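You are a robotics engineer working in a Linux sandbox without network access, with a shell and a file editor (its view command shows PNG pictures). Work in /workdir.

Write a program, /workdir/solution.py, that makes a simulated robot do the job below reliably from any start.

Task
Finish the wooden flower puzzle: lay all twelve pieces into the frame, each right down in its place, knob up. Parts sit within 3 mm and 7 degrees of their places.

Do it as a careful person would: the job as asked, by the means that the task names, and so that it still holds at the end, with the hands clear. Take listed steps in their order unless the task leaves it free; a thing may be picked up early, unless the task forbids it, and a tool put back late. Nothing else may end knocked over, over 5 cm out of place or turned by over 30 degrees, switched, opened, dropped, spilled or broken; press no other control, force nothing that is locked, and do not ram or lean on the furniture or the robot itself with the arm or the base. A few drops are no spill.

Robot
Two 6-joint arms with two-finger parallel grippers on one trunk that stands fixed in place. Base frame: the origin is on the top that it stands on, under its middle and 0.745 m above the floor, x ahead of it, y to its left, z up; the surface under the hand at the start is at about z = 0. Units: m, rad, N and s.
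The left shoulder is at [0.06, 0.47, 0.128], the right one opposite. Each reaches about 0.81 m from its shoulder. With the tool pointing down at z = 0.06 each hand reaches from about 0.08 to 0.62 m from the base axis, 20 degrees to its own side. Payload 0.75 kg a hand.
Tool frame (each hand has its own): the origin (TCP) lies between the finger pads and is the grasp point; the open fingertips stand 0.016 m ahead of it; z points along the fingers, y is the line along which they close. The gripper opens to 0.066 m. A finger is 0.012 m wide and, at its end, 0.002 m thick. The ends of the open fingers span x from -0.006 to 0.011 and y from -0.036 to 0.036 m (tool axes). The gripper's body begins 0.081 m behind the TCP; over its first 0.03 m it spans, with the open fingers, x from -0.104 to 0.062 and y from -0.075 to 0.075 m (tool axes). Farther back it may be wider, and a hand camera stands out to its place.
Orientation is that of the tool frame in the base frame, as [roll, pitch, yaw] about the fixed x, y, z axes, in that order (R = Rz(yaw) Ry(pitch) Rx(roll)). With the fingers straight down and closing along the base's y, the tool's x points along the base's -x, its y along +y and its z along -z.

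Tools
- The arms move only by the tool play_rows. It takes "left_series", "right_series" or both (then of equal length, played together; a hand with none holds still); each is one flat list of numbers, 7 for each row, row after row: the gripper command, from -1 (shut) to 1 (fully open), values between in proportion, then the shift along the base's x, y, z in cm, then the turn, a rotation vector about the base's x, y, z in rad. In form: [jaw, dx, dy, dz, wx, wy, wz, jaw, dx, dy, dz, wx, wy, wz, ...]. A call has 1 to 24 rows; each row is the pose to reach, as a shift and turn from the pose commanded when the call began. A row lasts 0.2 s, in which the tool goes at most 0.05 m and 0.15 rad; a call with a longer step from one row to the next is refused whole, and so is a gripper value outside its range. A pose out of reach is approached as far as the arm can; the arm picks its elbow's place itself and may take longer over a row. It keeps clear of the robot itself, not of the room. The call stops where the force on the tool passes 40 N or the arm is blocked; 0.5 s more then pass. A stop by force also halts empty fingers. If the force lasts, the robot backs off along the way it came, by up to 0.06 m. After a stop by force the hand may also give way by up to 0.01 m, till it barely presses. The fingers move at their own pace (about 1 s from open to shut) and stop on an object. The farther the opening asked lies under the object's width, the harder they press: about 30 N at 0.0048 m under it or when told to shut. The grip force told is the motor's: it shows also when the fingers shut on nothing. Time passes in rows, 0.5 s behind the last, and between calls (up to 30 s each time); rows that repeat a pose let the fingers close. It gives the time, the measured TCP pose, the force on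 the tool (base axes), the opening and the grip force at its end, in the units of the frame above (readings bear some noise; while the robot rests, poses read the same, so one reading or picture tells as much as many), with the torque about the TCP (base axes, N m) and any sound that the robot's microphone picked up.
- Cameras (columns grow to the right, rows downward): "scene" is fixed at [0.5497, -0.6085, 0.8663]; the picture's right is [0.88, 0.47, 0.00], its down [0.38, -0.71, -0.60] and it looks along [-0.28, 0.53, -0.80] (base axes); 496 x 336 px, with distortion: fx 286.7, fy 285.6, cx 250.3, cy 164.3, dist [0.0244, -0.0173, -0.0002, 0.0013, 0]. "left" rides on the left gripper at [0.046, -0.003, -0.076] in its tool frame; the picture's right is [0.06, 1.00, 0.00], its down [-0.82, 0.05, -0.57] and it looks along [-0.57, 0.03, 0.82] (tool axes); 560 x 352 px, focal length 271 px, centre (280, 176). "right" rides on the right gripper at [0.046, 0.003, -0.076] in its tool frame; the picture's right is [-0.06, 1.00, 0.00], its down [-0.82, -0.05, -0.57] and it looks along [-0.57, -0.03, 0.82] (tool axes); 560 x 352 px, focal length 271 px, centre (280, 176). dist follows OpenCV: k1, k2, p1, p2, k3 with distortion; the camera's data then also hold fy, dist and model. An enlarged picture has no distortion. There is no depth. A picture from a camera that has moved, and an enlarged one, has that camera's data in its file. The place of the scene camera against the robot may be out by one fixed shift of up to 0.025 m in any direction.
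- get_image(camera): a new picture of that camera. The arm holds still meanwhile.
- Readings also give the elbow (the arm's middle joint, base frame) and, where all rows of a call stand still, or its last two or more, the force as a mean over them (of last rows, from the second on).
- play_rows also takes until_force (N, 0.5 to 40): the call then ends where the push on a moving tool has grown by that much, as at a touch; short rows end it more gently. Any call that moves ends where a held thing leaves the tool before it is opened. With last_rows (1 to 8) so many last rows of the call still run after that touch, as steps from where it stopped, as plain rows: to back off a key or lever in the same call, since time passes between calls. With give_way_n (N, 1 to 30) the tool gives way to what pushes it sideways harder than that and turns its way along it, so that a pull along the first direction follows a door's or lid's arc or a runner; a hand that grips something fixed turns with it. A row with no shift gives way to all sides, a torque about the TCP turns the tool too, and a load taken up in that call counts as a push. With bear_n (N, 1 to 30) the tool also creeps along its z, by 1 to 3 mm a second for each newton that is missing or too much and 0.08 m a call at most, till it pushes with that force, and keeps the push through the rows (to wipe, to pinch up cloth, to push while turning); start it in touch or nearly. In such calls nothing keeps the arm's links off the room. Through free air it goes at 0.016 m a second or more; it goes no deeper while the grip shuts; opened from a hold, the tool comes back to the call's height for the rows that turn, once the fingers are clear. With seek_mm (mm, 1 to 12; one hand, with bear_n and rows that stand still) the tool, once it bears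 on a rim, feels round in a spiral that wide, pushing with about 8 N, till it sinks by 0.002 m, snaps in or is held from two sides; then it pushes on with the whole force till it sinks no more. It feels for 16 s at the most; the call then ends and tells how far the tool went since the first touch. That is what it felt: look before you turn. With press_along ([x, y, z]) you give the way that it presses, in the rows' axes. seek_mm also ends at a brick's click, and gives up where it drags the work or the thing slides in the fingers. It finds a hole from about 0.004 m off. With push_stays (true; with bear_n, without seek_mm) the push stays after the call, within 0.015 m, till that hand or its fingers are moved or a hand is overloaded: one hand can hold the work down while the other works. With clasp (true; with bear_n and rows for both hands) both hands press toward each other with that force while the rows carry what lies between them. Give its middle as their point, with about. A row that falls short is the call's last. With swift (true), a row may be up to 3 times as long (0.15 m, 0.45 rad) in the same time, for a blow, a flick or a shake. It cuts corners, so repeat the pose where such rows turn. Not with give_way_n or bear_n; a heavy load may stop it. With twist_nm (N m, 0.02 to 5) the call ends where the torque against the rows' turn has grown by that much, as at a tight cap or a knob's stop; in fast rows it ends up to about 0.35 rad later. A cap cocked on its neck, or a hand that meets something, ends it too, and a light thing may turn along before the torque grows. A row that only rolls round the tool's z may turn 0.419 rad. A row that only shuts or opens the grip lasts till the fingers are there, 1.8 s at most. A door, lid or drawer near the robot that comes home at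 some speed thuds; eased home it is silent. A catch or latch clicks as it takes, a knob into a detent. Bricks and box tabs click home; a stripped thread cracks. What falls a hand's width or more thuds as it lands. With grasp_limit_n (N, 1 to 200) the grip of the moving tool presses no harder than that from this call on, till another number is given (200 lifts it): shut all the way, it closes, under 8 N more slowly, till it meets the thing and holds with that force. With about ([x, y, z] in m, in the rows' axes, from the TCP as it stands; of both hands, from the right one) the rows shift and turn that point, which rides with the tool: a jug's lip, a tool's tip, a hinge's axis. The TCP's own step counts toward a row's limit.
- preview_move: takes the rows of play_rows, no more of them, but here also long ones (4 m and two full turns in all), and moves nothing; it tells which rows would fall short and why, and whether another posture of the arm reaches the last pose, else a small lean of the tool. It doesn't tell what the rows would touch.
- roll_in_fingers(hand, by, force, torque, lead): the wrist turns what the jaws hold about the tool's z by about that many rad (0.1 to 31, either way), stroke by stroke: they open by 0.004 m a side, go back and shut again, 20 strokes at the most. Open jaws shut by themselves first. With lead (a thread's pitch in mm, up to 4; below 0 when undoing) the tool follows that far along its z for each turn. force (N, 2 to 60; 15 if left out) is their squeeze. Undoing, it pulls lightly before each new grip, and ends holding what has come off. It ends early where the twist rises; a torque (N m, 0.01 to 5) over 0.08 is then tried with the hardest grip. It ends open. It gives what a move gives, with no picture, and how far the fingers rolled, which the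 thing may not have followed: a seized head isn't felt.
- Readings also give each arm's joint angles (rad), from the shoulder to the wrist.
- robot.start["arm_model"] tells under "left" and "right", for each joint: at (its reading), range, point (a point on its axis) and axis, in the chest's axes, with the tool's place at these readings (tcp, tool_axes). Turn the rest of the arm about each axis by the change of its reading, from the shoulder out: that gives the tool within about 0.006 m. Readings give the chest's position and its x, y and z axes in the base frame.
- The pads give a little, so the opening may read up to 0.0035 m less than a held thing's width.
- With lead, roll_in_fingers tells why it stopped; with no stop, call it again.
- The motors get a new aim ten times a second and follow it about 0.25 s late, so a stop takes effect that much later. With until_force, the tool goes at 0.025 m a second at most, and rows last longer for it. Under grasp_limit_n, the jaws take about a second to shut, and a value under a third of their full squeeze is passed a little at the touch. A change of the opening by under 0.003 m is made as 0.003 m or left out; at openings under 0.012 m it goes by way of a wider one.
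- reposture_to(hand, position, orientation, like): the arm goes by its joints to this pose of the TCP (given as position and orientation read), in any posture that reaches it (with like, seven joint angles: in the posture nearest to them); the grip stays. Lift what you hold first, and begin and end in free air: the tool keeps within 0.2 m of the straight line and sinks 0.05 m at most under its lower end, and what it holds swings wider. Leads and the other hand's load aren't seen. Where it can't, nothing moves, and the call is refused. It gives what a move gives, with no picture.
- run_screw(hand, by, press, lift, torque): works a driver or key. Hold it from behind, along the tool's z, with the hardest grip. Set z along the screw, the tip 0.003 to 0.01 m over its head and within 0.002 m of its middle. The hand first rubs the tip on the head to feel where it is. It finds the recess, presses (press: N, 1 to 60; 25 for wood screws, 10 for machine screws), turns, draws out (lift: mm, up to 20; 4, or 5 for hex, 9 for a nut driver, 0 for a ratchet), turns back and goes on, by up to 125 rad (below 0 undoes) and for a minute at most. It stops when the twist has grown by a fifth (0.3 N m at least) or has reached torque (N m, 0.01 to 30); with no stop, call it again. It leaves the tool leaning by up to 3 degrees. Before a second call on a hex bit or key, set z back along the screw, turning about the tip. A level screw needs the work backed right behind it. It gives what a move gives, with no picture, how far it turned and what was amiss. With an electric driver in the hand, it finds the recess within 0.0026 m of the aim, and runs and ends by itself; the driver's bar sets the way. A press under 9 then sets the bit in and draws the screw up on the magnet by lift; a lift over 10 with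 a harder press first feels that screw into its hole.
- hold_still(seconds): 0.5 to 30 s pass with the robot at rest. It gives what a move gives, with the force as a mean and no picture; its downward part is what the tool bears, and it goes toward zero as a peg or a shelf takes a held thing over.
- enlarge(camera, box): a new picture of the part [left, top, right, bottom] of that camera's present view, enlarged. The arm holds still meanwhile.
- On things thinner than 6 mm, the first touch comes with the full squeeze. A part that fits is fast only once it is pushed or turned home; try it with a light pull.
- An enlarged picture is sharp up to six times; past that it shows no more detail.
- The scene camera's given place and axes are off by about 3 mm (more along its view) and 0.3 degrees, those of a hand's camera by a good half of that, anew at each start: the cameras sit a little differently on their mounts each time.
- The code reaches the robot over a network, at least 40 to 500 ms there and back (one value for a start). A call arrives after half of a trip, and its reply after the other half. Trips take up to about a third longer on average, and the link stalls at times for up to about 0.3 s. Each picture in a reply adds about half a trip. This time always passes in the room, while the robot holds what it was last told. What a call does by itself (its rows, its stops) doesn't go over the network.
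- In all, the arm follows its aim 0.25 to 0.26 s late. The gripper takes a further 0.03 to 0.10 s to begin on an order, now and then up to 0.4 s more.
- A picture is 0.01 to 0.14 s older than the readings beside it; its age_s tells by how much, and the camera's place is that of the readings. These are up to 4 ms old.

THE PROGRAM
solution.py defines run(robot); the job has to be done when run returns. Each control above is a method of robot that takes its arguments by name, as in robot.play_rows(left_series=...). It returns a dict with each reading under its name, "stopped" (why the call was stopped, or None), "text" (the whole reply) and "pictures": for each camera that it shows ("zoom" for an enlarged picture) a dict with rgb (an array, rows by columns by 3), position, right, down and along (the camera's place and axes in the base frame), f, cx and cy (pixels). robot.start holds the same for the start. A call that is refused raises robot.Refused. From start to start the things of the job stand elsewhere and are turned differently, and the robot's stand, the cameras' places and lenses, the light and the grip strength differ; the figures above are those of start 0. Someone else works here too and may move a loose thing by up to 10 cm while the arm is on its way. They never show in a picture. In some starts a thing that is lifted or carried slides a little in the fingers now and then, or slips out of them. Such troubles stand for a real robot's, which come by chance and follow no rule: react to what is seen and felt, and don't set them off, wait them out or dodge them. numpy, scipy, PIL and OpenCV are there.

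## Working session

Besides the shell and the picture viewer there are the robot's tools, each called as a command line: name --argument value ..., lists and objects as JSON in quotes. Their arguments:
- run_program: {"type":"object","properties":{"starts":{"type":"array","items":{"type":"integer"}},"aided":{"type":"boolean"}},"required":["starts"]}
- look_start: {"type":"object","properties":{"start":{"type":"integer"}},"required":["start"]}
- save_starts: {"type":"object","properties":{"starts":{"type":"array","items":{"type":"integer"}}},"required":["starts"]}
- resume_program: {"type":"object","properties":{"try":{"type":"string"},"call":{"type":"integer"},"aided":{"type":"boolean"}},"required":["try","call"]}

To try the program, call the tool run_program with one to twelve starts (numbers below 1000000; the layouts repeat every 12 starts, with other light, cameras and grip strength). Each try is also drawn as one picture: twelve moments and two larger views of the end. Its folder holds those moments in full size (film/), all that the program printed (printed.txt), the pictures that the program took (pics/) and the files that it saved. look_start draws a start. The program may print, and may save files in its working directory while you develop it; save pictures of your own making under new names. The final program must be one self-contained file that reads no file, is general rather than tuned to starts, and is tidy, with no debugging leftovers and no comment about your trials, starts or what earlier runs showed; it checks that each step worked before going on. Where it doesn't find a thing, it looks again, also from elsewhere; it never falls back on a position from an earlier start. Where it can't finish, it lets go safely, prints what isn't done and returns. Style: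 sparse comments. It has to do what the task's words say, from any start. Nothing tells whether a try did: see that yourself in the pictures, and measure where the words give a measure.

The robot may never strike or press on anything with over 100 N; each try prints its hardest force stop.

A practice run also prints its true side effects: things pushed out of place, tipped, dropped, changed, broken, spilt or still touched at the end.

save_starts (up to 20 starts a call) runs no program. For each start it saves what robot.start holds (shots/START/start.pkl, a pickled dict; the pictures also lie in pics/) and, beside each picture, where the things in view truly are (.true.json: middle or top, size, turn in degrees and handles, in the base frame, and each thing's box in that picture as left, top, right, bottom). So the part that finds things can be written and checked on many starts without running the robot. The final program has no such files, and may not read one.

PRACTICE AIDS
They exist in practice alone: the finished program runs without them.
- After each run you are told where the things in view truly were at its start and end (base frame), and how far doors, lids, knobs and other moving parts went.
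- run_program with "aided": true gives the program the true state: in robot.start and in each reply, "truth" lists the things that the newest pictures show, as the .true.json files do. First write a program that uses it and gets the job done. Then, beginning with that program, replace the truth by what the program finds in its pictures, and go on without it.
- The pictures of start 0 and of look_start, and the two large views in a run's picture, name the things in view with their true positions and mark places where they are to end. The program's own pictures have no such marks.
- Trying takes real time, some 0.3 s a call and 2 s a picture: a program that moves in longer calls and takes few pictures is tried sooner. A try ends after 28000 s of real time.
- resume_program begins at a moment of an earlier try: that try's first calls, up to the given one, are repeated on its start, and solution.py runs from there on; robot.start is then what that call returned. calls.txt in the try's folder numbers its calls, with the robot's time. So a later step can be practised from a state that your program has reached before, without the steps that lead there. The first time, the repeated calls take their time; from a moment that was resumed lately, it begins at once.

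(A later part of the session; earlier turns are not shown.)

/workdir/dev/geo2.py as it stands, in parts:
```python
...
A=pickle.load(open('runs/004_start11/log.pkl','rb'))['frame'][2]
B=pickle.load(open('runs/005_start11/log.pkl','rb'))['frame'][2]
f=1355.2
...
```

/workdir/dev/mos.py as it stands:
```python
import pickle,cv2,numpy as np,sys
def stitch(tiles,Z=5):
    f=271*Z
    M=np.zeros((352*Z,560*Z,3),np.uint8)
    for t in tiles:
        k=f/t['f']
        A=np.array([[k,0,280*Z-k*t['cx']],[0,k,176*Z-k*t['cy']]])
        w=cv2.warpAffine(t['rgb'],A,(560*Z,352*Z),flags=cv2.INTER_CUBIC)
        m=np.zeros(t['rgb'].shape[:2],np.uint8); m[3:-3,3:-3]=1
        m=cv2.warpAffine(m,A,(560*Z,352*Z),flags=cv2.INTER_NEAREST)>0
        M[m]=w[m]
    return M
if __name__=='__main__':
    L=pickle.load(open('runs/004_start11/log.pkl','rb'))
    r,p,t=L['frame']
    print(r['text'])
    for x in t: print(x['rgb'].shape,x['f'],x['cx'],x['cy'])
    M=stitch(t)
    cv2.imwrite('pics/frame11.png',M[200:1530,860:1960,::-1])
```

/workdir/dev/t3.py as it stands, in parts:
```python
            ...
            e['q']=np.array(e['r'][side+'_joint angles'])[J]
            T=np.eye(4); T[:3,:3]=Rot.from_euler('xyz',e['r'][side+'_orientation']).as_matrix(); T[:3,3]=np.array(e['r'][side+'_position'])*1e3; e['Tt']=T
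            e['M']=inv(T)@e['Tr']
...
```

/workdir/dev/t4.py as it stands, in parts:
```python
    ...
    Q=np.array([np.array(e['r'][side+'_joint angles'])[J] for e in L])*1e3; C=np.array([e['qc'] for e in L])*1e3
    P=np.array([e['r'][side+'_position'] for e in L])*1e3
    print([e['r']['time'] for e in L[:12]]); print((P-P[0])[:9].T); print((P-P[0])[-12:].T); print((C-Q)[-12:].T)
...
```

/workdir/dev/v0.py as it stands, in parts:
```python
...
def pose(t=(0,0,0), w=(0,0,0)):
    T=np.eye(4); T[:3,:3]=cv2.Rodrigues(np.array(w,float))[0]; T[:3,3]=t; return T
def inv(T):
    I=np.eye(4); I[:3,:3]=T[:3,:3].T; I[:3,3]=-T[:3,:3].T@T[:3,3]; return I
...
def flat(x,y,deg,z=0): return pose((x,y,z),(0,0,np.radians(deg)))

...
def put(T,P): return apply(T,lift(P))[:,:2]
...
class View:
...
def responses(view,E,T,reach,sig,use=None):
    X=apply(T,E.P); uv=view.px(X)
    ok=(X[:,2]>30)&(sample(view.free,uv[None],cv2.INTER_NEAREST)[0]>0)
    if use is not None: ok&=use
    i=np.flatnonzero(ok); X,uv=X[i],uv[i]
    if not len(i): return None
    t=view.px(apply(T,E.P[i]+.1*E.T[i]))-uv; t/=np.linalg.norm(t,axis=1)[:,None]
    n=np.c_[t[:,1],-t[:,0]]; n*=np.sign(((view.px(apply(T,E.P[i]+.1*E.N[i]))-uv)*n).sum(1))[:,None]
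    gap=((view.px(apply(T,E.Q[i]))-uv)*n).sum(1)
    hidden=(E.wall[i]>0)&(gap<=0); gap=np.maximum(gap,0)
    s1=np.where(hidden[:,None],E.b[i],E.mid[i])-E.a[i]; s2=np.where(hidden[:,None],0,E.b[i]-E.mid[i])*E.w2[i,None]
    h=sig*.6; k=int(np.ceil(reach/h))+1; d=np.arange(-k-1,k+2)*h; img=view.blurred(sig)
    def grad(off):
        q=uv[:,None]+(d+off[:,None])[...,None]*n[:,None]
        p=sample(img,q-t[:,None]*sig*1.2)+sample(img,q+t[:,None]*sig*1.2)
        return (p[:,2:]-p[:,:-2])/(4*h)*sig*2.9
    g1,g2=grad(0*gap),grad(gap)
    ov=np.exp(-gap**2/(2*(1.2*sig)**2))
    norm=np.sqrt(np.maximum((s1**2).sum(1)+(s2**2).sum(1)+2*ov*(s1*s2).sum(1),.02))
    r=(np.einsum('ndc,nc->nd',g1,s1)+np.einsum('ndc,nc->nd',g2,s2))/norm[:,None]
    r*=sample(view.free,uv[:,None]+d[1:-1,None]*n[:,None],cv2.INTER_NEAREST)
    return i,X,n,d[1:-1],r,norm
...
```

View /workdir/pics/a.png

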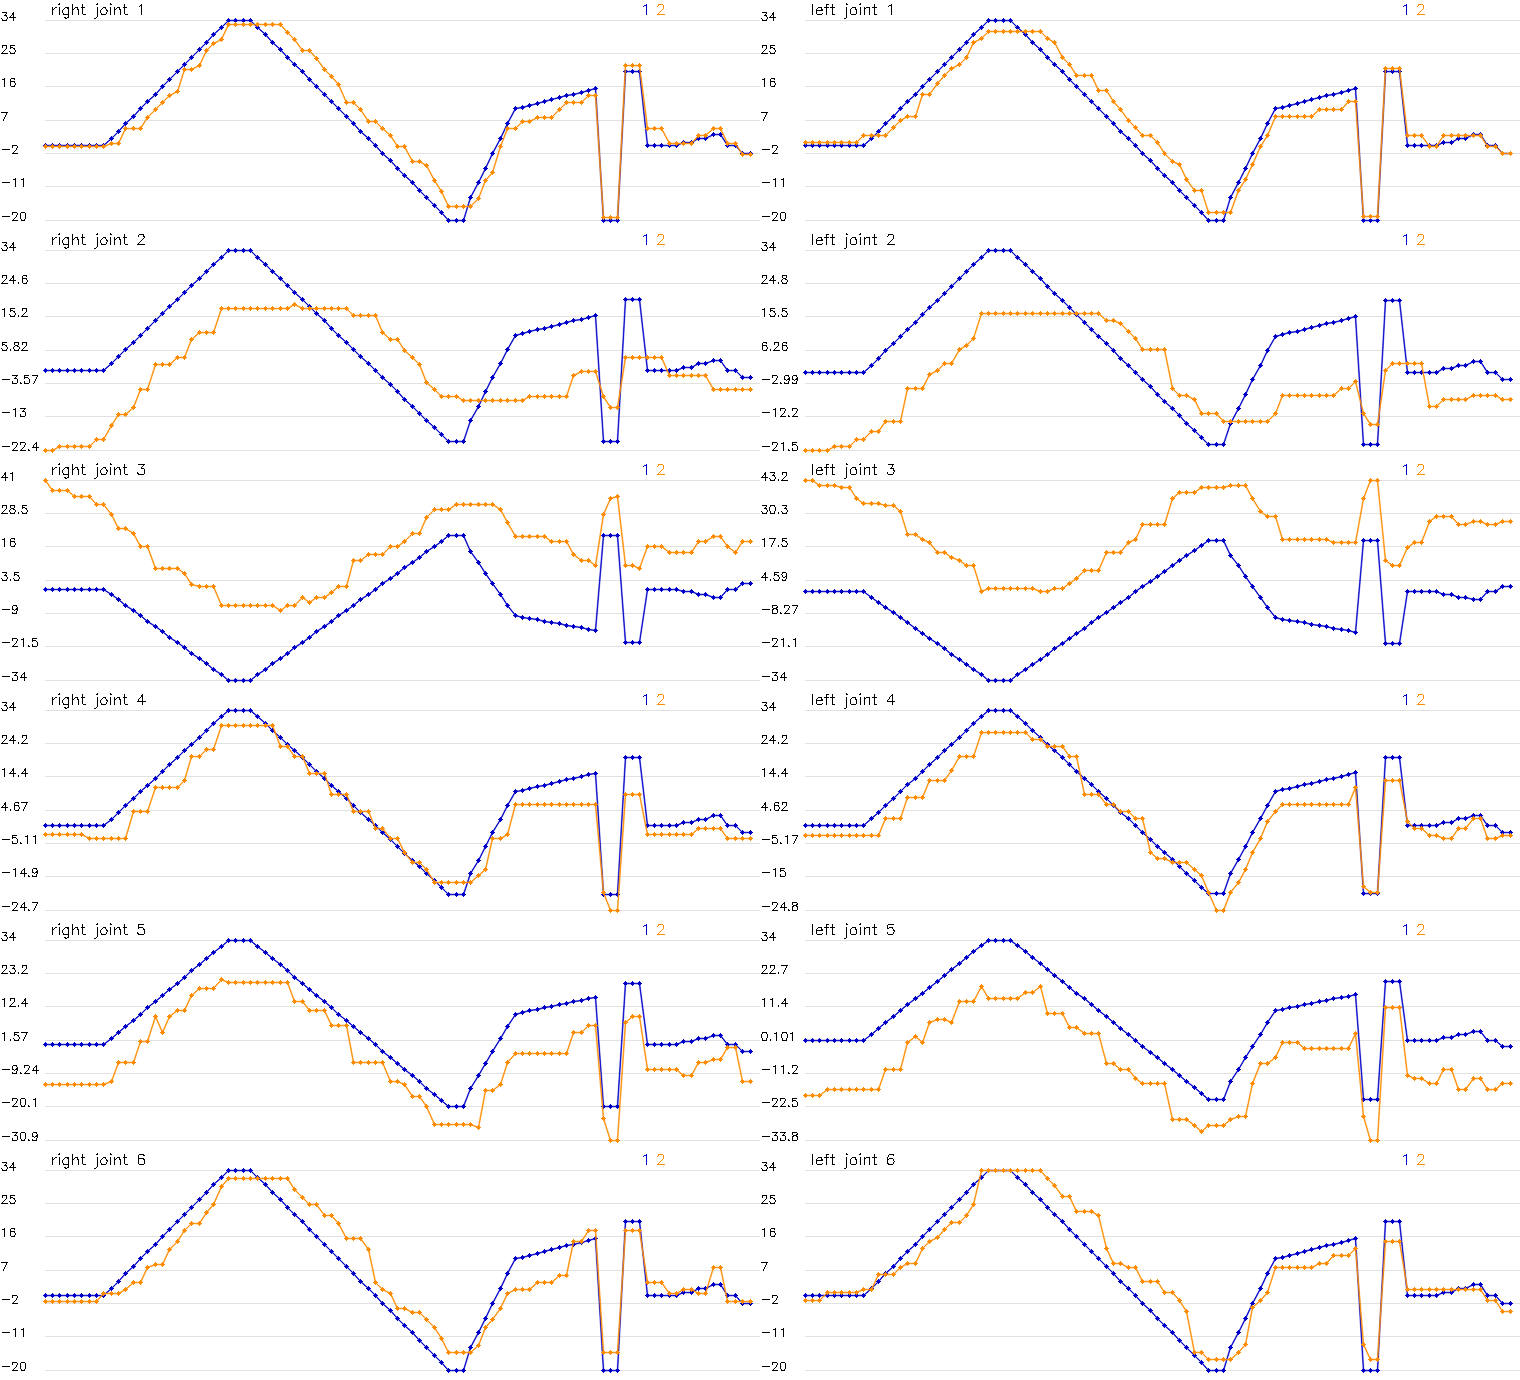

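```bash
cd /workdir; cat > dev/geo3.py <<'EOF'
import sys; sys.path.insert(0,'dev')
from mos import *
from v0 import *
from scipy.optimize import least_squares
L=pickle.load(open('runs/005_start11/log.pkl','rb'))
f=1355.2; o=np.array([600-1400,50-880])
def back(T,uv,z):
    C=inv(T); d=np.c_[(np.array(uv,float)+o)/f,np.ones(len(uv))]@C[:3,:3].T
    return (C[:3,3]+d*((z-C[2,3])/d[:,2:]))[:,:2]
r0=Rot.from_matrix([[0,1,0],[1,0,0],[0,0,-1]]).as_rotvec()
cor={'left':[(266,118),(1216,311),(1057,1204)],'right':[(370,224),(1369,71),(1429,1068),(512,1148)]}
W=np.array([(-125,-125),(-125,125),(125,125),(125,-125)])
Ts={}
for k,c in cor.items():
    def res(x):
        T=pose(x[:3],x[3:]); r=(back(T,c,-1)-W[:len(c)]).ravel()
        if k=='left': r=np.r_[r,back(T,[(211,542)],-1)[0,1]+125,back(T,[(168,1093)],-1)[0,0]-125,back(T,[(700,1163)],-1)[0,0]-125]
        return r
    s=least_squares(res,np.r_[0,0,350,r0]); Ts[k]=pose(s.x[:3],s.x[3:]); print(k,s.fun,inv(Ts[k])[:3,3])
def show(name,k,pts,base,tip,knob,org=None):
    P=back(Ts[k],pts,7); b,t=back(Ts[k],[base,tip],7); a=np.arctan2(*(t-b)[::-1]); A=inv(flat(*b,np.degrees(a)))
    print(name,'len',np.linalg.norm(t-b).round(2),'knob',put(A,back(Ts[k],[knob],27))); print(put(A,P).T)
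    return A
A=show('petal','left',[(643,396),(705,341),(743,346),(776,373),(803,408),(790,451),(770,485),(736,502),(658,472),(750,398),(768,390),(757,416),(784,411),(757,435),(777,436)],(650.5,434),(803,408),(721,405))
show('large','left',[(953,732),(935,705),(900,682),(847,670),(786,675),(711,699),(624,739),(643,740),(783,742),(734,701),(733,783),(914,745),(867,704),(865,785),(800,702)],(953,746),(624,741),(823,745))
show('stalk','left',[(502,681),(537,688),(460,781),(425,879),(400,985),(391,1082),(393,1182),(451,1191),(444,1092),(452,988),(471,887),(500,787)],(422,1186.5),(519.5,684.5),(424,937))
show('long','right',[(1257,248),(1230,262),(1200,292),(1175,340),(1157,403),(1150,478),(1152,568),(1254,290),(1205,329),(1268,349),(1207,421),(1159,457),(1220,477),(1158,552)],(1267,252),(1154,569),(1238,372))
show('broad','right',[(695,1010),(711,990),(717,960),(709,923),(684,886),(640,850),(584,815),(631,912),(583,898),(647,865),(673,992),(626,979),(690,946),(586,825)],(684,1015),(582,815),(628,946))
show('hex','right',[(895,288),(955,345),(935,427),(859,451),(801,395),(818,313),(888,319),(911,332),(925,354),(862,321)],(878,369),(955,345),(875,354))
print('knob dia',np.linalg.norm(np.diff(back(Ts['left'],[(799,745),(848,745)],26),axis=0)))
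# fingers
for k,pts in (('left',[(329,524),(310,522),(349,650),(65,1336),(0,593),(0,682),(1240,577),(1260,578),(1209,696),(1416,1336),(1636,705),(1636,815)]),('right',[(335,524),(316,523),(368,646),(129,1336),(0,612),(0,686),(1258,469),(1280,468),(1239,599),(1546,1336),(1636,532),(1636,620)])):
    M={'right':pose((47.16,2.05,-76.17),(-.47,-.5,1.57))}
    r,p,t=L[k]; T=np.eye(4); T[:3,:3]=Rot.from_euler('xyz',r[k+'_orientation']).as_matrix(); T[:3,3]=np.array(r[k+'_position'])*1e3
    M=inv(T)@View(p).T; print(k,M[:3,3],np.round(M[:3,:3].T,4).tolist())
    M=M@pose(*{'left':((1.04,-1.99,.06),(.0016,.0004,-.0004)),'right':((.3,2.47,.84),(.002,-.0017,-.0013))}[k])
    d=np.c_[(np.array(pts,float)+o)/f,np.ones(len(pts))]@M[:3,:3].T; y=np.sign(d[:,1:2])*33
    print((M[:3,3]+d*(y-M[1,3])/d[:,1:2]).T)
EOF
python3 dev/geo3.py
```

```text
left [ 0.03  0.01  0.03  0.03 -0.4   0.02 -0.06 -0.29  0.64] [  5.65  -4.27 362.7 ]
right [ 0.08 -0.19  0.2   0.07 -0.08  0.2  -0.2  -0.08] [ -3.94  -0.1  357.23]
petal len 39.84 knob [[17.51 -0.02]]
[[ -0.04  18.12  27.47  34.58  39.84  34.51  27.8   18.33   0.04  26.81  31.75  27.74  34.85  26.85  31.89]
 [  9.62  20.51  17.75   9.77   0.   -10.12 -17.73 -20.48  -9.67   4.7    5.92  -0.04   0.06  -4.74  -5.84]]
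large len 86.91 knob [[37.15 -0.17]]
[[  0.1    5.14  14.68  28.85  44.93  64.46  86.91  82.    45.43  58.46  58.44  10.53  23.35  23.43  41.13]
 [ -3.72 -10.78 -16.66 -19.52 -17.89 -11.28  -0.52  -0.33  -0.37 -10.87  10.58  -0.11 -10.72  10.68 -10.92]]
stalk len 134.43 knob [[69.29  8.8 ]]
[[134.39 134.47 107.02  80.33  51.85  26.18  -0.08   0.08  25.98  53.53  80.53 107.53]
 [  4.5   -4.51  10.11  14.13  15.3   12.91   7.56  -7.6   -0.92   2.15   2.29  -0.1 ]]
long len 78.7 knob [[33.02 -0.1 ]]
[[ -0.19   4.66  13.22  25.47  40.73  58.14  78.62   9.09  20.97  21.    41.21  52.73  52.86  74.48]
 [ -2.58  -7.57 -12.   -13.87 -12.95  -8.46  -0.55   0.12  -7.88   8.11   0.06  -8.09   7.68  -0.48]]
broad len 60.16 knob [[25.72 -0.71]]
[[ -0.03   3.06   9.72  19.63  31.42  45.11  59.92  31.27  40.21  40.72   6.93  15.54  16.23  57.32]
 [ -3.33  -9.74 -14.91 -17.5  -15.97  -9.73  -0.48   0.11  10.1   -9.59  -0.18   9.75 -10.06   0.27]]
hex len 19.71 knob [[-0.4  -0.27]]
[[  9.16  19.71   9.85  -9.87 -20.11 -10.64   5.56  10.16  12.09  -0.72]
 [ 17.32   0.   -17.54 -17.72  -0.46  17.2   10.76   6.13   0.08  12.18]]
knob dia 12.31223612578113
left [ 47.01  -2.25 -75.31] [[0.0596, 0.9982, 0.0008], [-0.8169, 0.0493, -0.5747], [-0.5737, 0.0336, 0.8184]]
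[[  8.71  10.41  -1.64 -10.36  22.53  19.35   9.3   10.92  -0.51  -8.97  24.21  20.85]
 [-33.   -33.   -33.   -33.   -33.   -33.    33.    33.    33.    33.    33.    33.  ]
 [ 18.61  14.84  18.96 -34.9  -22.46 -24.29  17.03  13.29  16.9  -33.08 -27.71 -30.46]]
right [ 45.63   2.29 -76.67] [[-0.0586, 0.9983, -0.0007], [-0.8158, -0.0483, -0.5764], [-0.5754, -0.0332, 0.8172]]
[[  7.43   8.87  -2.3  -11.99  19.67  17.21   6.67   8.42  -3.59 -12.88  20.89  18.02]
 [-33.   -33.   -33.   -33.   -33.   -33.    33.    33.    33.    33.    33.    33.  ]
 [ 14.19  10.87  14.21 -38.3  -25.09 -27.1   16.84  12.26  17.03 -40.25 -28.55 -30.23]]
```

```bash
mkdir -p /workdir/src; cd /workdir/src; cat > a_geometry.py <<'EOF'
"""Lays the twelve pieces of the wooden flower puzzle into their frame. Lengths are in mm."""
import cv2
import numpy as np
from scipy.optimize import least_squares
from scipy.spatial.transform import Rotation

# ---------------------------------------------------------------- poses and polygons


def pose(shift=(0, 0, 0), turn=(0, 0, 0)):
    T = np.eye(4)
    T[:3, :3] = cv2.Rodrigues(np.array(turn, float))[0]
    T[:3, 3] = shift
    return T


def flat(x, y, yaw, z=0.0):
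    return pose((x, y, z), (0, 0, yaw))


def inv(T):
    out = np.eye(4)
    out[:3, :3] = T[:3, :3].T
    out[:3, 3] = -T[:3, :3].T @ T[:3, 3]
    return out


def apply(T, points):
    return np.asarray(points, float) @ T[:3, :3].T + T[:3, 3]


def rotvec(T):
    return Rotation.from_matrix(T[:3, :3]).as_rotvec()


def twist(T):
    return np.r_[T[:3, 3], rotvec(T)]


def difference(A, B):
    """Shift and turn from B to A, in the outer axes."""
    return np.r_[A[:3, 3] - B[:3, 3], rotvec(A @ inv(B))]


def yaw_of(T):
    return np.arctan2(T[1, 0] - T[0, 1], T[0, 0] + T[1, 1])


def tilt_of(T):
    return np.arccos(np.clip(T[2, 2], -1, 1))


def levelled(T, z):
    return flat(T[0, 3], T[1, 3], yaw_of(T), z)


def raised(T, height):
    return pose((0, 0, height)) @ T


def distance(A, B):
    return np.hypot(*(A[:2, 3] - B[:2, 3]))


def wrap(angle, period=2 * np.pi):
    return (angle + period / 2) % period - period / 2


def unit(v):
    return v / np.maximum(np.linalg.norm(v, axis=-1, keepdims=True), 1e-9)


def lift(points, z=0.0):
    return np.c_[points, np.full(len(points), z)]


def put(T, polygon):
    return apply(T, lift(polygon))[:, :2]


def polar(radius, degrees):
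    return np.c_[radius * np.cos(np.radians(degrees)), radius * np.sin(np.radians(degrees))]


def outward(tangent):
    return tangent[..., ::-1] * [1, -1]


def shrunk(polygon, by):
    after = outward(unit(np.roll(polygon, -1, 0) - polygon))
    before = np.roll(after, 1, 0)
    return polygon - by * (before + after) / (1 + (before * after).sum(1, keepdims=True))


def depth_in(polygon, points):
    contour = polygon.astype('f4')
    return np.array([cv2.pointPolygonTest(contour, (float(p[0]), float(p[1])), True) for p in points])


def walk(polygon, step, closed=True, margin=0.8):
    """Points along the sides of a polygon, and their outward normals."""
    points, normals = [], []
    for a, b in zip(polygon, np.roll(polygon, -1, 0) if closed else polygon[1:]):
        length = np.linalg.norm(b - a) - 2 * margin
        if length > 0.3:
            count = max(1, round(length / step))
            for s in margin + (np.arange(count) + 0.5) * length / count:
                points.append(a + unit(b - a) * s)
                normals.append(outward(unit(b - a)))
    return np.array(points), np.array(normals)


EOF
cat > b_puzzle.py <<'EOF'
# ---------------------------------------------------------------- the puzzle
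# Frame axes: origin in the middle of the top face, x toward the flower.
# Piece axes: origin on the top face under the knob, x toward the tip.

FRAME_HEIGHT, RECESS_DEPTH = 18.0, 5.4
THICKNESS, KNOB_HEIGHT, KNOB_RADIUS = 7.0, 20.0, 6.0
BOARD_HEIGHT = 8.0
CLEARANCE, LINE_INSET, LINE_WIDTH = 0.5, 0.45, 0.65
FRAME_OUTLINE = np.array([(-140, -105), (140, -105), (140, 105), (-140, 105)], float)
FLOWER = flat(72.0, 36.05, np.radians(22))
LOBE = polar(np.array([43.57, 50.87, 55.55, 60.38, 55.55, 50.87, 43.57]), np.array([-30, -21.8, -11.8, 0, 11.8, 21.8, 30]))
HEXAGON = polar(21.1, np.arange(30, 390, 60))
STALK = np.array([(-31.48, -6.91), (-57.03, -22.25), (-77.33, -37.32), (-99.06, -58.06), (-115.63, -78.57),
                  (-104.39, -92.45), (-87.01, -69.09), (-68.27, -49.89), (-46.53, -32.24), (-23.59, -16.77),
                  (-0.18, -3.58), (-7.18, 5.16)])
STEMS = [((-3.7, 0), (20, 10.7)), ((-46, -0.3), (-48.8, -17.7)), ((-88.5, -36.7), (-85.5, -45)),
         ((-78.2, -59.7), (-69.8, -68.3)), ((-18.5, -14), (9.5, -31.5))]
CLOUDS = [(-123.5, 90.5, 14, 4.9), (-106.3, 86.3, 17, 5.8), (106.7, 94.8, 11.3, 3.9), (120.7, 90.6, 12.8, 4.4),
          (102.7, -69.5, 29.7, 6.5)]


def colour(*rgb):
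    return np.log(np.array(rgb, float) + 20)


CREAM, PEACH, PINK, CLOUD = colour(235, 226, 212), colour(228, 180, 140), colour(232, 122, 148), colour(238, 234, 224)
FLOOR, WALL, INK, TABLE = colour(215, 185, 130), colour(135, 100, 60), colour(90, 70, 60), colour(150, 152, 147)
LINE, KNOB = colour(70, 60, 45), colour(185, 135, 90)
PAINT = {'yellow': colour(215, 185, 55), 'orange': colour(235, 150, 80), 'green': colour(90, 160, 80),
         'brown': colour(150, 92, 58)}


def wave(x):
    return -16.8 + 2.9 * np.sin(x * np.pi / 20)


def print_colour(points):
    k = np.clip(points[:, 1:2] / 105, 0, 1)
    return np.where(points[:, 1:2] < wave(points[:, :1]), PINK, CREAM * (1 - k) + PEACH * k)


class Kind:
    """A shape of piece; cell is its share of the recess, places are its poses in the frame."""

    def __init__(self, name, paint, cell, knob, origins, marks=(), symmetry=1):
        self.name, self.paint, self.symmetry = name, paint, symmetry
        self.cell = cell - knob
        self.outline = shrunk(self.cell, CLEARANCE)
        self.marks = [np.array(m, float) - knob for m in marks]
        self.radius = np.linalg.norm(self.outline, axis=1).max()
        self.places = [T @ pose((*knob, THICKNESS - RECESS_DEPTH)) for T in origins]


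def leaf(name, length, width, x, y, degrees):
    half = np.c_[length * np.array([0, 0.06, 0.168, 0.334, 0.523, 0.74, 1]),
                 -width / 2 * np.array([0.208, 0.559, 0.86, 1, 0.917, 0.61, 0.06])]
    veins = [((0.02 * length, 0), (0.93 * length, 0))]
    veins += [((at * length, 0), ((at + 0.147) * length, side * 0.265 * width)) for at in (0.127, 0.522) for side in (-1, 1)]
    return Kind(name, 'green', np.r_[half, half[::-1] * [1, -1]], (0.429 * length, 0),
                [flat(x, y, np.radians(degrees))], veins)


SIXTHS = [FLOWER @ flat(0, 0, k * np.pi / 3) for k in range(6)]
STALK_AXES = flat(-110.0, -85.5, np.radians(39.07))
PETAL = Kind('petal', 'yellow', np.r_[LOBE, HEXAGON[[0, 5]]], (37.0, 0), SIXTHS,
             [((46.2, 4.7), (51.2, 5.9)), ((47.1, 0), (54.2, 0)), ((46.2, -4.7), (51.2, -5.9))])
MIDDLE = Kind('middle', 'orange', HEXAGON, (0, 0), [FLOWER], symmetry=6)
KINDS = [leaf('large leaf', 88.8, 41.0, -66.03, -67.93, -8.0), leaf('long leaf', 80.95, 30.9, -88.46, -36.46, 108.0),
         leaf('broad leaf', 62.7, 37.85, -46.56, 0.0, 80.0), leaf('small leaf', 53.1, 27.0, 8.71, -32.4, -19.8),
         Kind('stalk', 'brown', put(inv(STALK_AXES), STALK), (69.0, 8.8), [STALK_AXES]), PETAL, MIDDLE]
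RECESSES = [put(k.places[0], k.cell) for k in KINDS[:5]] + [np.vstack([put(T, LOBE[:6]) for T in SIXTHS])]


EOF
python3 - <<'EOF'
exec(open('/workdir/src/a_geometry.py').read()+open('/workdir/src/b_puzzle.py').read())
np.set_printoptions(precision=2,suppress=True,linewidth=170)
a=(STALK[4]+STALK[5])/2;b=(STALK[10]+STALK[11])/2; print(a,np.degrees(np.arctan2(*(b-a)[::-1])))
for k in KINDS:
    m=cv2.moments(k.outline.astype('f4')); print(k.name,np.ptp(k.outline,axis=0),'centroid',round(m['m10']/m['m00'],2),round(m['m01']/m['m00'],2))
print(KINDS[4].cell.T)
EOF
```

```text
[-110.01  -85.51] 39.06361968662198
large leaf [87.8  39.99] centroid 0.81 0.0
long leaf [79.95 29.89] centroid 0.68 0.0
broad leaf [61.7  36.83] centroid 0.58 0.0
small leaf [52.1  25.99] centroid 0.45 0.0
stalk [135.99  24.6 ] centroid -5.92 -2.85
petal [41.04 42.49] centroid 1.06 0.0
middle [35.55 41.05] centroid 0.0 0.0
[[ 41.49  11.99 -13.27 -43.21 -69.   -69.02 -40.81 -14.16  13.84  41.41  67.89  67.97]
 [  2.73   6.92   8.01   5.61   0.13 -17.73 -10.55  -7.45  -7.45  -9.9  -14.42  -3.22]]
```

```bash
cd /workdir/src; cat > c_vision.py <<'EOF'
# ---------------------------------------------------------------- fitting edge models to pictures


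class Edges:
    """Edge samples. Going along its normal, each has a colour step at `first` and another at `second`.
    The second step of a wall shows only when the wall faces the camera."""

    FIELDS = ('first', 'second', 'normal', 'tangent', 'before', 'between', 'after', 'wall', 'weight')

    def __init__(self, first, second, normal, before, between, after, wall=False, weight=1.0, tangent=None):
        count = len(first)
        self.first, self.second = first, second
        self.normal = normal if normal.shape[1] == 3 else lift(normal)
        self.tangent = np.cross((0, 0, 1), self.normal) if tangent is None else np.broadcast_to(tangent, (count, 3))
        self.before, self.between, self.after = (np.broadcast_to(c, (count, 3)) for c in (before, between, after))
        self.wall, self.weight = np.broadcast_to(wall, count), np.broadcast_to(weight, count)

    @staticmethod
    def join(parts):
        return Edges(**{name: np.concatenate([getattr(p, name) for p in parts]) for name in Edges.FIELDS})

    def only(self, keep):
        return Edges(**{name: getattr(self, name)[keep] for name in Edges.FIELDS})

    def moved(self, T):
        out = self.only(slice(None))
        out.first, out.second = apply(T, self.first), apply(T, self.second)
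        out.normal, out.tangent = self.normal @ T[:3, :3].T, self.tangent @ T[:3, :3].T
        return out


def stroke(points, normals, width, ground, ink):
    return Edges(lift(points - width / 2 * normals), lift(points + width / 2 * normals), normals, ground, ink, ground)


def frame_edges():
    points, normals = walk(FRAME_OUTLINE, 5)
    parts = [Edges(lift(points), lift(points, -FRAME_HEIGHT), normals, print_colour(points), WALL, TABLE, True, 0.0)]
    for recess in RECESSES:
        points, normals = walk(recess, 3)
        parts.append(Edges(lift(points), lift(points, -RECESS_DEPTH), -normals, print_colour(points), WALL, FLOOR, True))
    x = np.arange(-138, 139, 3.0)
    points, normals = np.c_[x, wave(x)], unit(np.c_[wave(x - 0.5) - wave(x + 0.5), np.ones(len(x))])
    clear = np.all([depth_in(recess, points) < -3 for recess in RECESSES], 0)
    parts.append(Edges(lift(points), lift(points), normals, PINK, CREAM, CREAM).only(clear))
    for stem in STEMS:
        points, normals = walk(np.array(stem), 3, False, 2)
        parts.append(stroke(points, normals, 2.1, print_colour(points), INK))
    for x, y, a, b in CLOUDS:
        ring = polar(1.0, np.linspace(0, 360, int(1.5 * a), endpoint=False))
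        points = ring * (a, b) + (x, y)
        clear = np.all([np.hypot(*((points - c[:2]) / np.add(c[2:], 1.5)).T) > 1 for c in CLOUDS if c[0] != x], 0)
        ground = print_colour(points)
        parts.append(Edges(lift(points), lift(points), unit(ring / (a, b)), CLOUD, ground, ground).only(clear))
    return Edges.join(parts)


FRAME_EDGES = frame_edges()
FINGER_BLADE = np.array([(9, 0, 17), (9, 2.5, 17), (-3, 0, 17), (-3, 2.5, 17), (22, 0, -28), (-16, 0, -45), (22, 45, -28),
                         (-16, 45, -45)], float)


class View:
    """A picture, with the camera's pose in the world and the part of it that the fingers leave free."""

    def __init__(self, picture, camera, mount, opening):
        self.rgb, self.f = picture['rgb'], picture['f']
        self.centre = np.array([picture['cx'], picture['cy']]) - 0.5
        self.camera, self.zoom = camera, picture['f'] / 271
        self.log = np.log(self.rgb.astype('f4') + 20)
        self.blurs = {}
        self.free = np.zeros(self.rgb.shape[:2], 'u1')
        self.free[2:-2, 2:-2] = 1
        for side in (-1, 1):
            self.hide(self.free, apply(inv(mount), (FINGER_BLADE + (0, opening / 2, 0)) * (1, side, 1)), 3 * self.zoom)

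    def pixels(self, points):
        return self.f * points[..., :2] / np.maximum(points[..., 2:], 3) + self.centre

    def hide(self, mask, points, margin):
        hull = cv2.convexHull(np.clip(self.pixels(points), -2e4, 2e4).round().astype('i4'))
        cv2.fillConvexPoly(mask, hull, 0)
        cv2.polylines(mask, [hull], True, 0, int(2 * margin + 1))

    def blurred(self, sigma):
        if sigma not in self.blurs:
            self.blurs[sigma] = cv2.GaussianBlur(self.log, (0, 0), sigma)
        return self.blurs[sigma]

    def on_plane(self, pixels, z):
        rays = lift((np.atleast_2d(pixels) - self.centre) / self.f, 1.0) @ self.camera[:3, :3].T
        return self.camera[:3, 3] + rays * (z - self.camera[2, 3]) / np.minimum(rays[:, 2:], -0.05)

    def sees(self, points):
        points = apply(inv(self.camera), points)
        return (points[:, 2] > 20) & (sample(self.free, self.pixels(points)[None], True)[0] > 0)


def sample(image, pixels, nearest=False):
    pixels = np.ascontiguousarray(pixels, 'f4')
    return cv2.remap(image, pixels, None, cv2.INTER_NEAREST if nearest else cv2.INTER_LINEAR, borderMode=cv2.BORDER_REPLICATE)


def responses(view, edges, T, reach, sigma, free):
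    """How well the picture shows each visible edge sample at each offset along its normal. T is in camera axes."""
    X = apply(T, edges.first)
    at = view.pixels(X)
    seen = np.flatnonzero((X[:, 2] > 20) & (sample(free, at[None], True)[0] > 0))
    if len(seen) < 6:
        return None
    X, at, R = X[seen], at[seen], T[:3, :3].T
    along = unit(view.pixels(X + 0.1 * edges.tangent[seen] @ R) - at)
    across = outward(along)
    across *= np.sign(((view.pixels(X + 0.1 * edges.normal[seen] @ R) - at) * across).sum(1, keepdims=True))
    gap = ((view.pixels(apply(T, edges.second[seen])) - at) * across).sum(1)
    hidden = (edges.wall[seen] & (gap <= 0))[:, None]
    gap = np.maximum(gap, 0)
    step1 = np.where(hidden, edges.after[seen], edges.between[seen]) - edges.before[seen]
    step2 = np.where(hidden, 0, edges.after[seen] - edges.between[seen]) * edges.weight[seen, None]
    spacing = 0.6 * sigma
    count = int(np.ceil(reach / spacing)) + 2
    offsets = np.arange(-count, count + 1) * spacing
    image, aside = view.blurred(sigma), 1.2 * sigma * along[:, None]
    response = 0
    for step, shift in ((step1, 0 * gap), (step2, gap)):
        where = at[:, None] + (offsets + shift[:, None])[..., None] * across[:, None]
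        profile = np.einsum('ndc,nc->nd', sample(image, where - aside) + sample(image, where + aside), step)
        response = response + 1.2 * (profile[:, 2:] - profile[:, :-2])
    overlap = np.exp(-0.35 * (gap / sigma) ** 2)
    size = np.sqrt(np.maximum((step1 ** 2 + step2 ** 2 + 2 * overlap[:, None] * step1 * step2).sum(1), 0.02))
    offsets = offsets[1:-1]
    response *= sample(free, at[:, None] + offsets[:, None] * across[:, None], True)
    return seen, X, across, offsets, response / (size * (0.5 * size + 0.05))[:, None]


def nearest_peaks(offsets, response, reach):
    inner = response[:, 1:-1]
    quality = np.tanh(inner) * ((inner > response[:, :-2]) & (inner >= response[:, 2:]))
    best = np.argmax(quality / (1 + (offsets[1:-1] / reach) ** 2), 1)
    rows = np.arange(len(best))
    a, b, c = (response[rows, best + k] for k in range(3))
    between = np.clip(0.5 * (a - c) / np.minimum(a - 2 * b + c, -1e-9), -1, 1)
    return offsets[best + 1] + (offsets[1] - offsets[0]) * between, np.clip(quality[rows, best], 0, 1)


class Fit:
    """A pose in the world, the share of the visible edges that agree with it, and how well it is determined."""

    def __init__(self, T, score=0.0, count=0, information=None):
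        self.T, self.score, self.count, self.information = T, score, count, information


def fit(view, edges, guess, stages, spread, free=None, prior=None):
    """Moves a model onto the picture's edges. Stages are (reach, blur) in pixels; spread is how far the pose may
    lie from the prior, in the model's own axes. `edges` may depend on the camera's place in those axes."""
    free = view.free if free is None else free
    T, prior = inv(view.camera) @ guess, inv(view.camera) @ (guess if prior is None else prior)
    stiffness = np.diag(1 / np.square(spread)) if np.ndim(spread) == 1 else spread
    for reach, sigma in stages:
        model = edges(inv(T)[:3, 3]) if callable(edges) else edges
        found = responses(view, model, T, reach, sigma, free)
        if found is None:
            return Fit(guess)
        seen, X, across, offsets, response = found
        offset, quality = nearest_peaks(offsets, response, reach)
        pull = np.c_[across, -(across * X[:, :2]).sum(1) / X[:, 2]] * view.f / X[:, 2:] @ T[:3, :3]
        J = np.c_[pull, np.cross(model.first[seen], pull)]
        home, x = stiffness @ twist(inv(T) @ prior), np.zeros(6)
        for tolerance in np.geomspace(0.7 * reach, max(0.4, 0.12 * reach), 6):
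            weight = (quality / (1 + ((offset - J @ x) / tolerance) ** 2) / (0.5 * sigma)) ** 2
            information = J.T @ (J * weight[:, None])
            x = np.linalg.solve(information + stiffness, J.T @ (weight * offset) + home)
        T = T @ pose(x[:3], x[3:])
    agree = quality * np.exp(-((offset - J @ x) / sigma) ** 2)
    return Fit(view.camera @ T, agree.mean(), len(agree), information)


def slide(view, edges, guesses, reach, sigma, free=None):
    """Shifts each guess across the picture to where most of its edges fit; returns (score, pose), best first."""
    steps = np.arange(-reach, reach + 1e-6, 0.7 * sigma)
    shifts = np.stack(np.meshgrid(steps, steps), -1).reshape(-1, 2)
    out = []
    for guess in guesses:
        T = inv(view.camera) @ guess
        model = edges(inv(T)[:3, 3]) if callable(edges) else edges
        found = responses(view, model, T, 1.42 * reach, sigma, view.free if free is None else free)
        if found is not None:
            seen, X, across, offsets, response = found
            index = np.rint((across @ shifts.T - offsets[0]) / (offsets[1] - offsets[0])).astype(int)
            scores = np.take_along_axis(np.clip(np.tanh(response), 0, 1), index, 1).sum(0) / (len(seen) + 10)
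            middle = X.mean(0)
            target = middle + np.r_[shifts[scores.argmax()] * middle[2] / view.f, 0]
            out.append((scores.max(), view.camera @ pose(turn=np.cross(unit(middle), unit(target))) @ T))
    return sorted(out, key=lambda item: -item[0])


# ---------------------------------------------------------------- finding the frame

LOOSE = [50, 50, 50, 0.3, 0.3, 0.3]
FINE = [(5, 1.0), (3, 0.8), (2, 0.8)]


def refit_frame(view, guess, reach=36, turn=0.14, edges=FRAME_EDGES, free=None):
    about = [view.camera @ pose(turn=(0, 0, a)) @ inv(view.camera) @ guess for a in np.arange(-turn, turn + 1e-6, 0.035)]
    fits = [fit(view, edges, T, [(16, 2.5), (12, 2.0), (8, 1.5)] + FINE, LOOSE, free)
            for _, T in slide(view, edges, about, reach, 2.5, free)[:3]]
    return max(fits, key=lambda f: f.score, default=Fit(guess))


def find_frame(view):
    """Searches the whole picture for the frame by its pink band."""
    cell, half = 4.0, 45
    x, y = np.meshgrid(np.arange(-100, 800, cell), np.arange(-500, 500, cell))
    ground = np.c_[x.ravel(), y.ravel(), np.full(x.size, FRAME_HEIGHT)]
    pixels = view.pixels(apply(inv(view.camera), ground)).reshape(*x.shape, 2)
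    r, g, b = cv2.split(sample(view.blurred(1.0), pixels))
    pink = np.where((r - g > 0.17) & (b - g > 0.02), 1.0, -1.0).astype('f4') * sample(view.free, pixels, True)
    local = np.stack(np.meshgrid(*[np.arange(-half, half + 1) * cell] * 2), -1).reshape(-1, 2)
    inside = depth_in(FRAME_OUTLINE, local)
    band = (inside > 0) & (local[:, 1] < wave(local[:, 0])) & np.all([depth_in(p, local) < 0 for p in RECESSES], 0)
    template = np.where(band, 1.0, np.where(inside > -12, -0.1, 0)).reshape(2 * half + 1, -1).astype('f4')
    found = []
    for degrees in range(0, 360, 6):
        turned = cv2.warpAffine(template, cv2.getRotationMatrix2D((half, half), -degrees, 1), template.shape)
        scores = cv2.filter2D(pink + 0.6 * np.abs(pink), -1, turned, borderType=cv2.BORDER_CONSTANT)
        k = scores.argmax()
        found.append((scores.max(), flat(*ground[k, :2], np.radians(degrees), FRAME_HEIGHT)))
    found.sort(key=lambda item: -item[0])
    guesses = []
    for score, T in found:
        if score > max(60, 0.7 * found[0][0]) and all(abs(wrap(yaw_of(T) - yaw_of(G))) > 0.3 for G in guesses):
            guesses.append(T)
    return max((refit_frame(view, T, 24) for T in guesses[:4]), key=lambda f: f.score, default=Fit(None))


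EOF
cat > e_arm.py <<'EOF'
# ---------------------------------------------------------------- the arms

JOINTS = [0, 1, 3, 4, 5, 6]
FRICTION = np.array([4, 13, 9, 3, 4.5, 3.5]) * 1e-3
OPEN = 66.0
DOWN = pose(turn=(0, np.pi, 0))


def hand_pose(point, yaw, lean=0.0):
    """The tool pointing down at a point; its camera looks along yaw, and a lean tips the fingers that way too."""
    return pose(point, (0, 0, yaw)) @ pose(turn=(0, -lean, 0)) @ DOWN


def camera_pose(picture):
    T = np.eye(4)
    T[:3, :3] = Rotation.from_matrix(np.array([picture[k] for k in ('right', 'down', 'along')]).T).as_matrix()
    T[:3, 3] = 1000 * np.array(picture['position'])
    return T


def angle_about(axis, u, v):
    return np.arctan2(axis @ np.cross(u, v), u @ v - (u @ axis) * (v @ axis))


class Arm:
    """Poses are true ones: the joints stand `offset` from their readings, and the readings trail the command by
    `sag` plus friction."""

    def __init__(self, robot, side):
        self.robot, self.side = robot, side
        self.sign = 1 if side == 'left' else -1
        model = robot.start['arm_model'][side]
        chest = pose(1000 * np.array(robot.start['chest position']))
        self.at, self.limits = np.array(model['at'])[JOINTS], np.array(model['range'])[JOINTS]
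        self.points = apply(chest, 1000 * np.array(model['point'])[JOINTS])
        self.axes = unit(np.array(model['axis'])[JOINTS])
        self.home = chest @ pose(1000 * np.array(model['tcp']), Rotation.from_matrix(np.array(model['tool_axes']).T).as_rotvec())
        self.offset, self.sag = np.zeros(6), np.zeros(6)
        self.read(robot.start)
        self.command, self.jaw = self.q.copy(), OPEN
        self.read_mount = inv(self.fk(self.q)) @ camera_pose(robot.start['pictures'][side])
        self.mount = self.read_mount

    def fk(self, q, jacobian=False):
        T, axes, points = np.eye(4), [], []
        for axis, point, angle in zip(self.axes, self.points, q - self.at):
            axes.append(T[:3, :3] @ axis)
            points.append(T[:3, :3] @ point + T[:3, 3])
            link = pose(turn=axis * angle)
            link[:3, 3] = point - link[:3, :3] @ point
            T = T @ link
        T = T @ self.home
        return (T, np.r_[np.cross(axes, T[:3, 3] - np.array(points)).T, np.transpose(axes)]) if jacobian else T

    def polish(self, T, q, rounds=2):
        for _ in range(rounds):
            now, J = self.fk(q, True)
            q = q + np.linalg.solve(J, difference(T, now))
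        return q

    def ik(self, T):
        """Joint angles with the elbow up and the wrist bent down, or None."""
        shoulder, elbow, wrist = self.points[[1, 2, 4]]
        axes, G = self.axes, T @ inv(self.home)
        target = apply(G, wrist) - shoulder
        upper, fore = elbow - shoulder, wrist - elbow
        cosine = (target @ target - upper @ upper - fore @ fore) / (2 * np.linalg.norm(upper) * np.linalg.norm(fore))
        if abs(cosine) > 0.995:
            return None
        d = np.zeros(6)
        d[2] = np.arccos(cosine) - angle_about(axes[2], upper, fore)
        d[0] = angle_about(axes[0], wrist - shoulder, target)
        R = pose(turn=axes[0] * d[0])[:3, :3]
        bend = pose(turn=axes[2] * d[2])[:3, :3]
        d[1] = angle_about(axes[1], upper + bend @ fore, R.T @ target)
        rest = (R @ pose(turn=axes[1] * d[1])[:3, :3] @ bend).T @ G[:3, :3]
        d[3] = angle_about(axes[3], axes[5], rest @ axes[5])
        rest = pose(turn=-axes[3] * d[3])[:3, :3] @ rest
        d[4] = angle_about(axes[4], axes[5], rest @ axes[5])
        rest = pose(turn=-axes[4] * d[4])[:3, :3] @ rest
        d[5] = angle_about(axes[5], axes[4], rest @ axes[4])
        return self.polish(T, wrap(self.at + d), 1)

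    def joints_for(self, T, margin=0.03):
        """The readings at which the tool is truly at T, or None if that is out of reach."""
        q = self.ik(T)
        if q is None:
            return None
        q = q - self.offset
        q[5] = wrap(q[5])
        within = np.all((q > self.limits[:, 0] + margin) & (q < self.limits[:, 1] - margin))
        return q if within and 0.4 + margin < q[2] < 2.75 and abs(q[3]) < 1.3 and q[4] > 0.3 else None

    def read(self, reply):
        self.reply = reply
        T = pose(1000 * np.array(reply[self.side + '_position']),
                 Rotation.from_euler('xyz', reply[self.side + '_orientation']).as_rotvec())
        self.q = self.polish(T, np.array(reply[self.side + '_joint angles'])[JOINTS])
        self.opening = 1000 * reply[self.side + '_gripper_width']

    @property
    def tool(self):
        return self.fk(self.q + self.offset)

    def play(self, commands, **options):
        """Plays joint commands as rows. False if the call was cut short."""
        for first in range(0, len(commands), 20):
            rows, start = [], self.fk(self.command)
            for q in commands[first:first + 20]:
                step = difference(self.fk(q), start)
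                rows += [2 * self.jaw / OPEN - 1, *(step[:3] / 10), *step[3:]]
            reply = self.robot.play_rows(**{self.side + '_series': [float(v) for v in rows]}, **options)
            self.read(reply)
            self.command = np.array(q)
            if reply['stopped'] or 'out of reach' in reply['text']:
                self.command = self.q + self.sag
                return False
        return True

    def drive(self, path, learn=True, **options):
        """Follows a path of readings, leading each moving joint by its friction."""
        before, commands = self.q, []
        for a, b in zip([before] + path, path):
            heading = np.sign(b - a) * (np.abs(b - a) > 1e-3)
            commands.append(b + self.sag + heading * FRICTION)
        done = self.play(self.bridged(commands), **options)
        if done and learn:
            lag = self.command - self.q
            moved = np.abs(self.q - before) > 0.004
            self.sag = np.where(moved & (heading != 0), 0.3 * self.sag + 0.7 * (lag - heading * FRICTION), self.sag)
            self.sag = np.clip(self.sag, lag - 1.3 * FRICTION, lag + 1.3 * FRICTION)
        return done

    def bridged(self, commands):
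        out, last = [], self.command
        for q in commands:
            step = difference(self.fk(q), self.fk(last))
            count = int(max(np.linalg.norm(step[:3]) / 46, np.linalg.norm(step[3:]) / 0.14)) + 1
            out += [last + (q - last) * k / count for k in range(1, count + 1)]
            last = q
        return out

    def line(self, start, end, pace=35.0):
        """Readings along a straight line of the tool, which turns as the joints do."""
        A, B = self.fk(start), self.fk(end)
        turning = sum(np.linalg.norm(rotvec(self.fk(start + (end - start) * (k + 0.25)) @ inv(self.fk(start + (end - start) * k))))
                      for k in np.arange(0, 1, 0.25))
        count = int(max(np.linalg.norm(B[:3, 3] - A[:3, 3]) / pace, turning / 0.13)) + 1
        path = []
        for k in np.arange(1, count + 1) / count:
            q = start + (end - start) * k
            T = self.fk(q)
            T[:3, 3] = A[:3, 3] + (B[:3, 3] - A[:3, 3]) * k
            straight = self.polish(T, q, 3)
            path.append(straight if np.abs(straight - q).max() < 0.8 and 0.35 < straight[2] < 2.8 else q)
        return path

    def move(self, *poses, pace=35.0, **options):
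        path = [self.q]
        for T in poses:
            q = self.joints_for(T, 0.0)
            if q is None:
                return False
            path += self.line(path[-1], q, pace)
        return self.drive(path[1:] + path[-1:], **options)

    def settle(self, T, within=1.5, tries=4):
        """Corrects the pose by the readings."""
        for _ in range(tries):
            error = difference(T, self.tool)
            if np.linalg.norm(error[:3]) < within and np.linalg.norm(error[3:]) < 0.015 * within:
                return True
            q = self.joints_for(T, 0.0)
            if q is None or not self.drive(self.line(self.q, q)):
                return False
        return False

    def grip(self, opening, **options):
        self.jaw = opening
        self.play([self.command], **options)

    def look(self, box=None):
        reply = self.robot.get_image(camera=self.side) if box is None else self.robot.enlarge(camera=self.side, box=box)
        picture = reply['pictures'][self.side if box is None else 'zoom']
        self.q = self.polish(camera_pose(picture) @ inv(self.read_mount), self.q)
        return View(picture, self.tool @ self.mount, self.mount, self.opening)

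    def calibrate(self, sightings, frame):
        """Fits joint offsets and the camera's mount to sightings (readings, camera in frame axes); returns the frame."""
        def unpack(x):
            return x[:6], self.read_mount @ pose(x[6:9], x[9:12]), flat(x[12], x[13], x[14], FRAME_HEIGHT)

        def misfit(x):
            offset, mount, where = unpack(x)
            errors = [difference(where @ camera @ inv(mount), self.fk(q + offset)) for q, camera in sightings]
            return np.r_[(np.array(errors) / [0.4, 0.4, 0.4, 0.002, 0.002, 0.002]).ravel(), (x - start) / spread]

        start = np.r_[np.zeros(12), frame[:2, 3], yaw_of(frame)]
        spread = np.array([0.015, 0.01, 0.01, 0.06, 0.04, 0.08, 1.5, 1.5, 1.5, 0.003, 0.003, 0.003, 30, 30, 0.2])
        solved = least_squares(misfit, start, x_scale=spread, loss='soft_l1')
        self.offset, self.mount, frame = unpack(solved.x)
        self.misfit = solved.fun[:-15].reshape(-1, 6) * [0.4, 0.4, 0.4, 2, 2, 2]
        return frame


EOF
cat > /workdir/dev/x_collect.py <<'EOF'
import pickle
np.set_printoptions(precision=2,suppress=True,linewidth=170)
LOG=[]
_look=Arm.look
def look(self,box=None,tag=''):
    v=_look(self,box)
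    LOG.append(dict(tag=tag,side=self.side,rgb=v.rgb,f=v.f,cx=v.centre[0]+.5,cy=v.centre[1]+.5,camera=v.camera,mount=self.mount,opening=self.opening,q=self.q.copy(),tool=self.tool))
    return v
Arm.look=look
def run(robot):
    arms=[Arm(robot,s) for s in ('right','left')]
    truth=robot.start['truth']
    for a in arms:
        assert a.move(hand_pose((280,a.sign*400,220),0))
    frames={}
    try:
      for a in arms:
        for y in (170,):
            assert a.move(hand_pose((330,a.sign*y,230),-a.sign*np.pi/2,0.0))
            v=a.look(tag='find'); f=find_frame(v)
            print(a.side,'find',round(f.score,2),f.count,twist(f.T))
        frame=f.T; sight=[(a.q.copy(),inv(f.T)@v.camera)]
        frame=a.calibrate(sight,frame)
        to=unit(a.points[1,:2]-frame[:2,3]); radial=np.arctan2(*(-to)[::-1])
        near=frame[:2,3]+to*max(20,np.linalg.norm(a.points[1,:2]-frame[:2,3])-500)
        for turn,z,side in ((1.3,130,0),(2.5,100,30),(0,90,-30),(-1.3,150,-20),(-2.5,110,20)):
            p=near+outward(to)*side
            ok=a.move(hand_pose((*p,z),radial+turn*a.sign*-1))
            v=a.look(tag='cal'); f=refit_frame(v,frame)
            print('  ',ok,round(f.score,2),f.count,difference(f.T,frame)*[1,1,1,1e3,1e3,1e3])
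            if f.score>.4:
                sight.append((a.q.copy(),inv(f.T)@v.camera)); frame=a.calibrate(sight,frame)
        print(' offset',a.offset*1e3,'mount',a.mount[:3,3],'frame',frame[:2,3],np.degrees(yaw_of(frame)).round(2),'rms',np.sqrt((a.misfit**2).mean(0)))
        frames[a.side]=frame
        for x,y,yaw in ((330,150,0),(200,170,0),(300,330,0),(200,280,0),(330,480,0),(400,300,0)):
            ok=a.move(hand_pose((x,a.sign*y,240),yaw,-0.1)); a.look(tag='survey')
        for t in truth:
            if 'board' in t['name'] or 'frame' in t['name'] or 'piece' not in t['name']: continue
            c=np.array(t['centre'])*1e3
            if (c[1]-frame[1,3])*a.sign<0: continue
            radial=np.arctan2(*(c[:2]-a.points[1,:2])[::-1])
            T=hand_pose((c[0]-15*np.cos(radial),c[1]-15*np.sin(radial),75),radial)
            ok=a.move(T); a.look(tag='near '+t['name']); LOG[-1]['truth']=t
            a.look([140,20,420,196],tag='zoom '+t['name']); LOG[-1]['truth']=t
        a.move(hand_pose((300,a.sign*300,120),0))
        for w in (40,12,0,66):
            a.grip(w); a.look(tag='jaw')
        a.move(hand_pose((280,a.sign*400,220),0))
    finally:
        pickle.dump((truth,frames,LOG),open('log.pkl','wb'))
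EOF
cd /workdir; cat src/[abce]_*.py dev/x_collect.py > solution.py; python3 - <<'EOF'
import pickle,time
exec(open('/workdir/solution.py').read())
class R: start=pickle.load(open('/workdir/shots/0/start.pkl','rb'))
for s in ('left','right'):
    a=Arm(R,s); rng=np.random.default_rng(0); t=time.time(); e=[]
    for i in range(200):
        q=a.q+rng.uniform(-1,1,6)*[.6,.5,.6,.8,.4,2]; q2=a.ik(a.fk(q)); e.append(np.abs(q2-q).max())
    print(s,max(e),(time.time()-t)/200,twist(a.read_mount), a.joints_for(hand_pose((330,a.sign*170,230),-a.sign*np.pi/2)), a.joints_for(hand_pose((200,a.sign*280,240),0,-.1)))
EOF
```

```text
left 1.2276370653374613e-07 0.0010591280460357667 [ 46.91  -2.29 -75.89  -0.49  -0.46   1.46] [ 0.84  0.15  1.37 -0.    1.62 -0.73] [ 0.87 -0.37  1.91  0.08  1.67  0.87]
right 1.367534863128128e-07 0.0010476195812225341 [ 47.23   4.16 -76.32  -0.47  -0.5    1.58] [ 0.84  0.15  1.37 -0.    1.62 -0.73] [ 0.87 -0.36  1.9   0.08  1.67  0.87]
```

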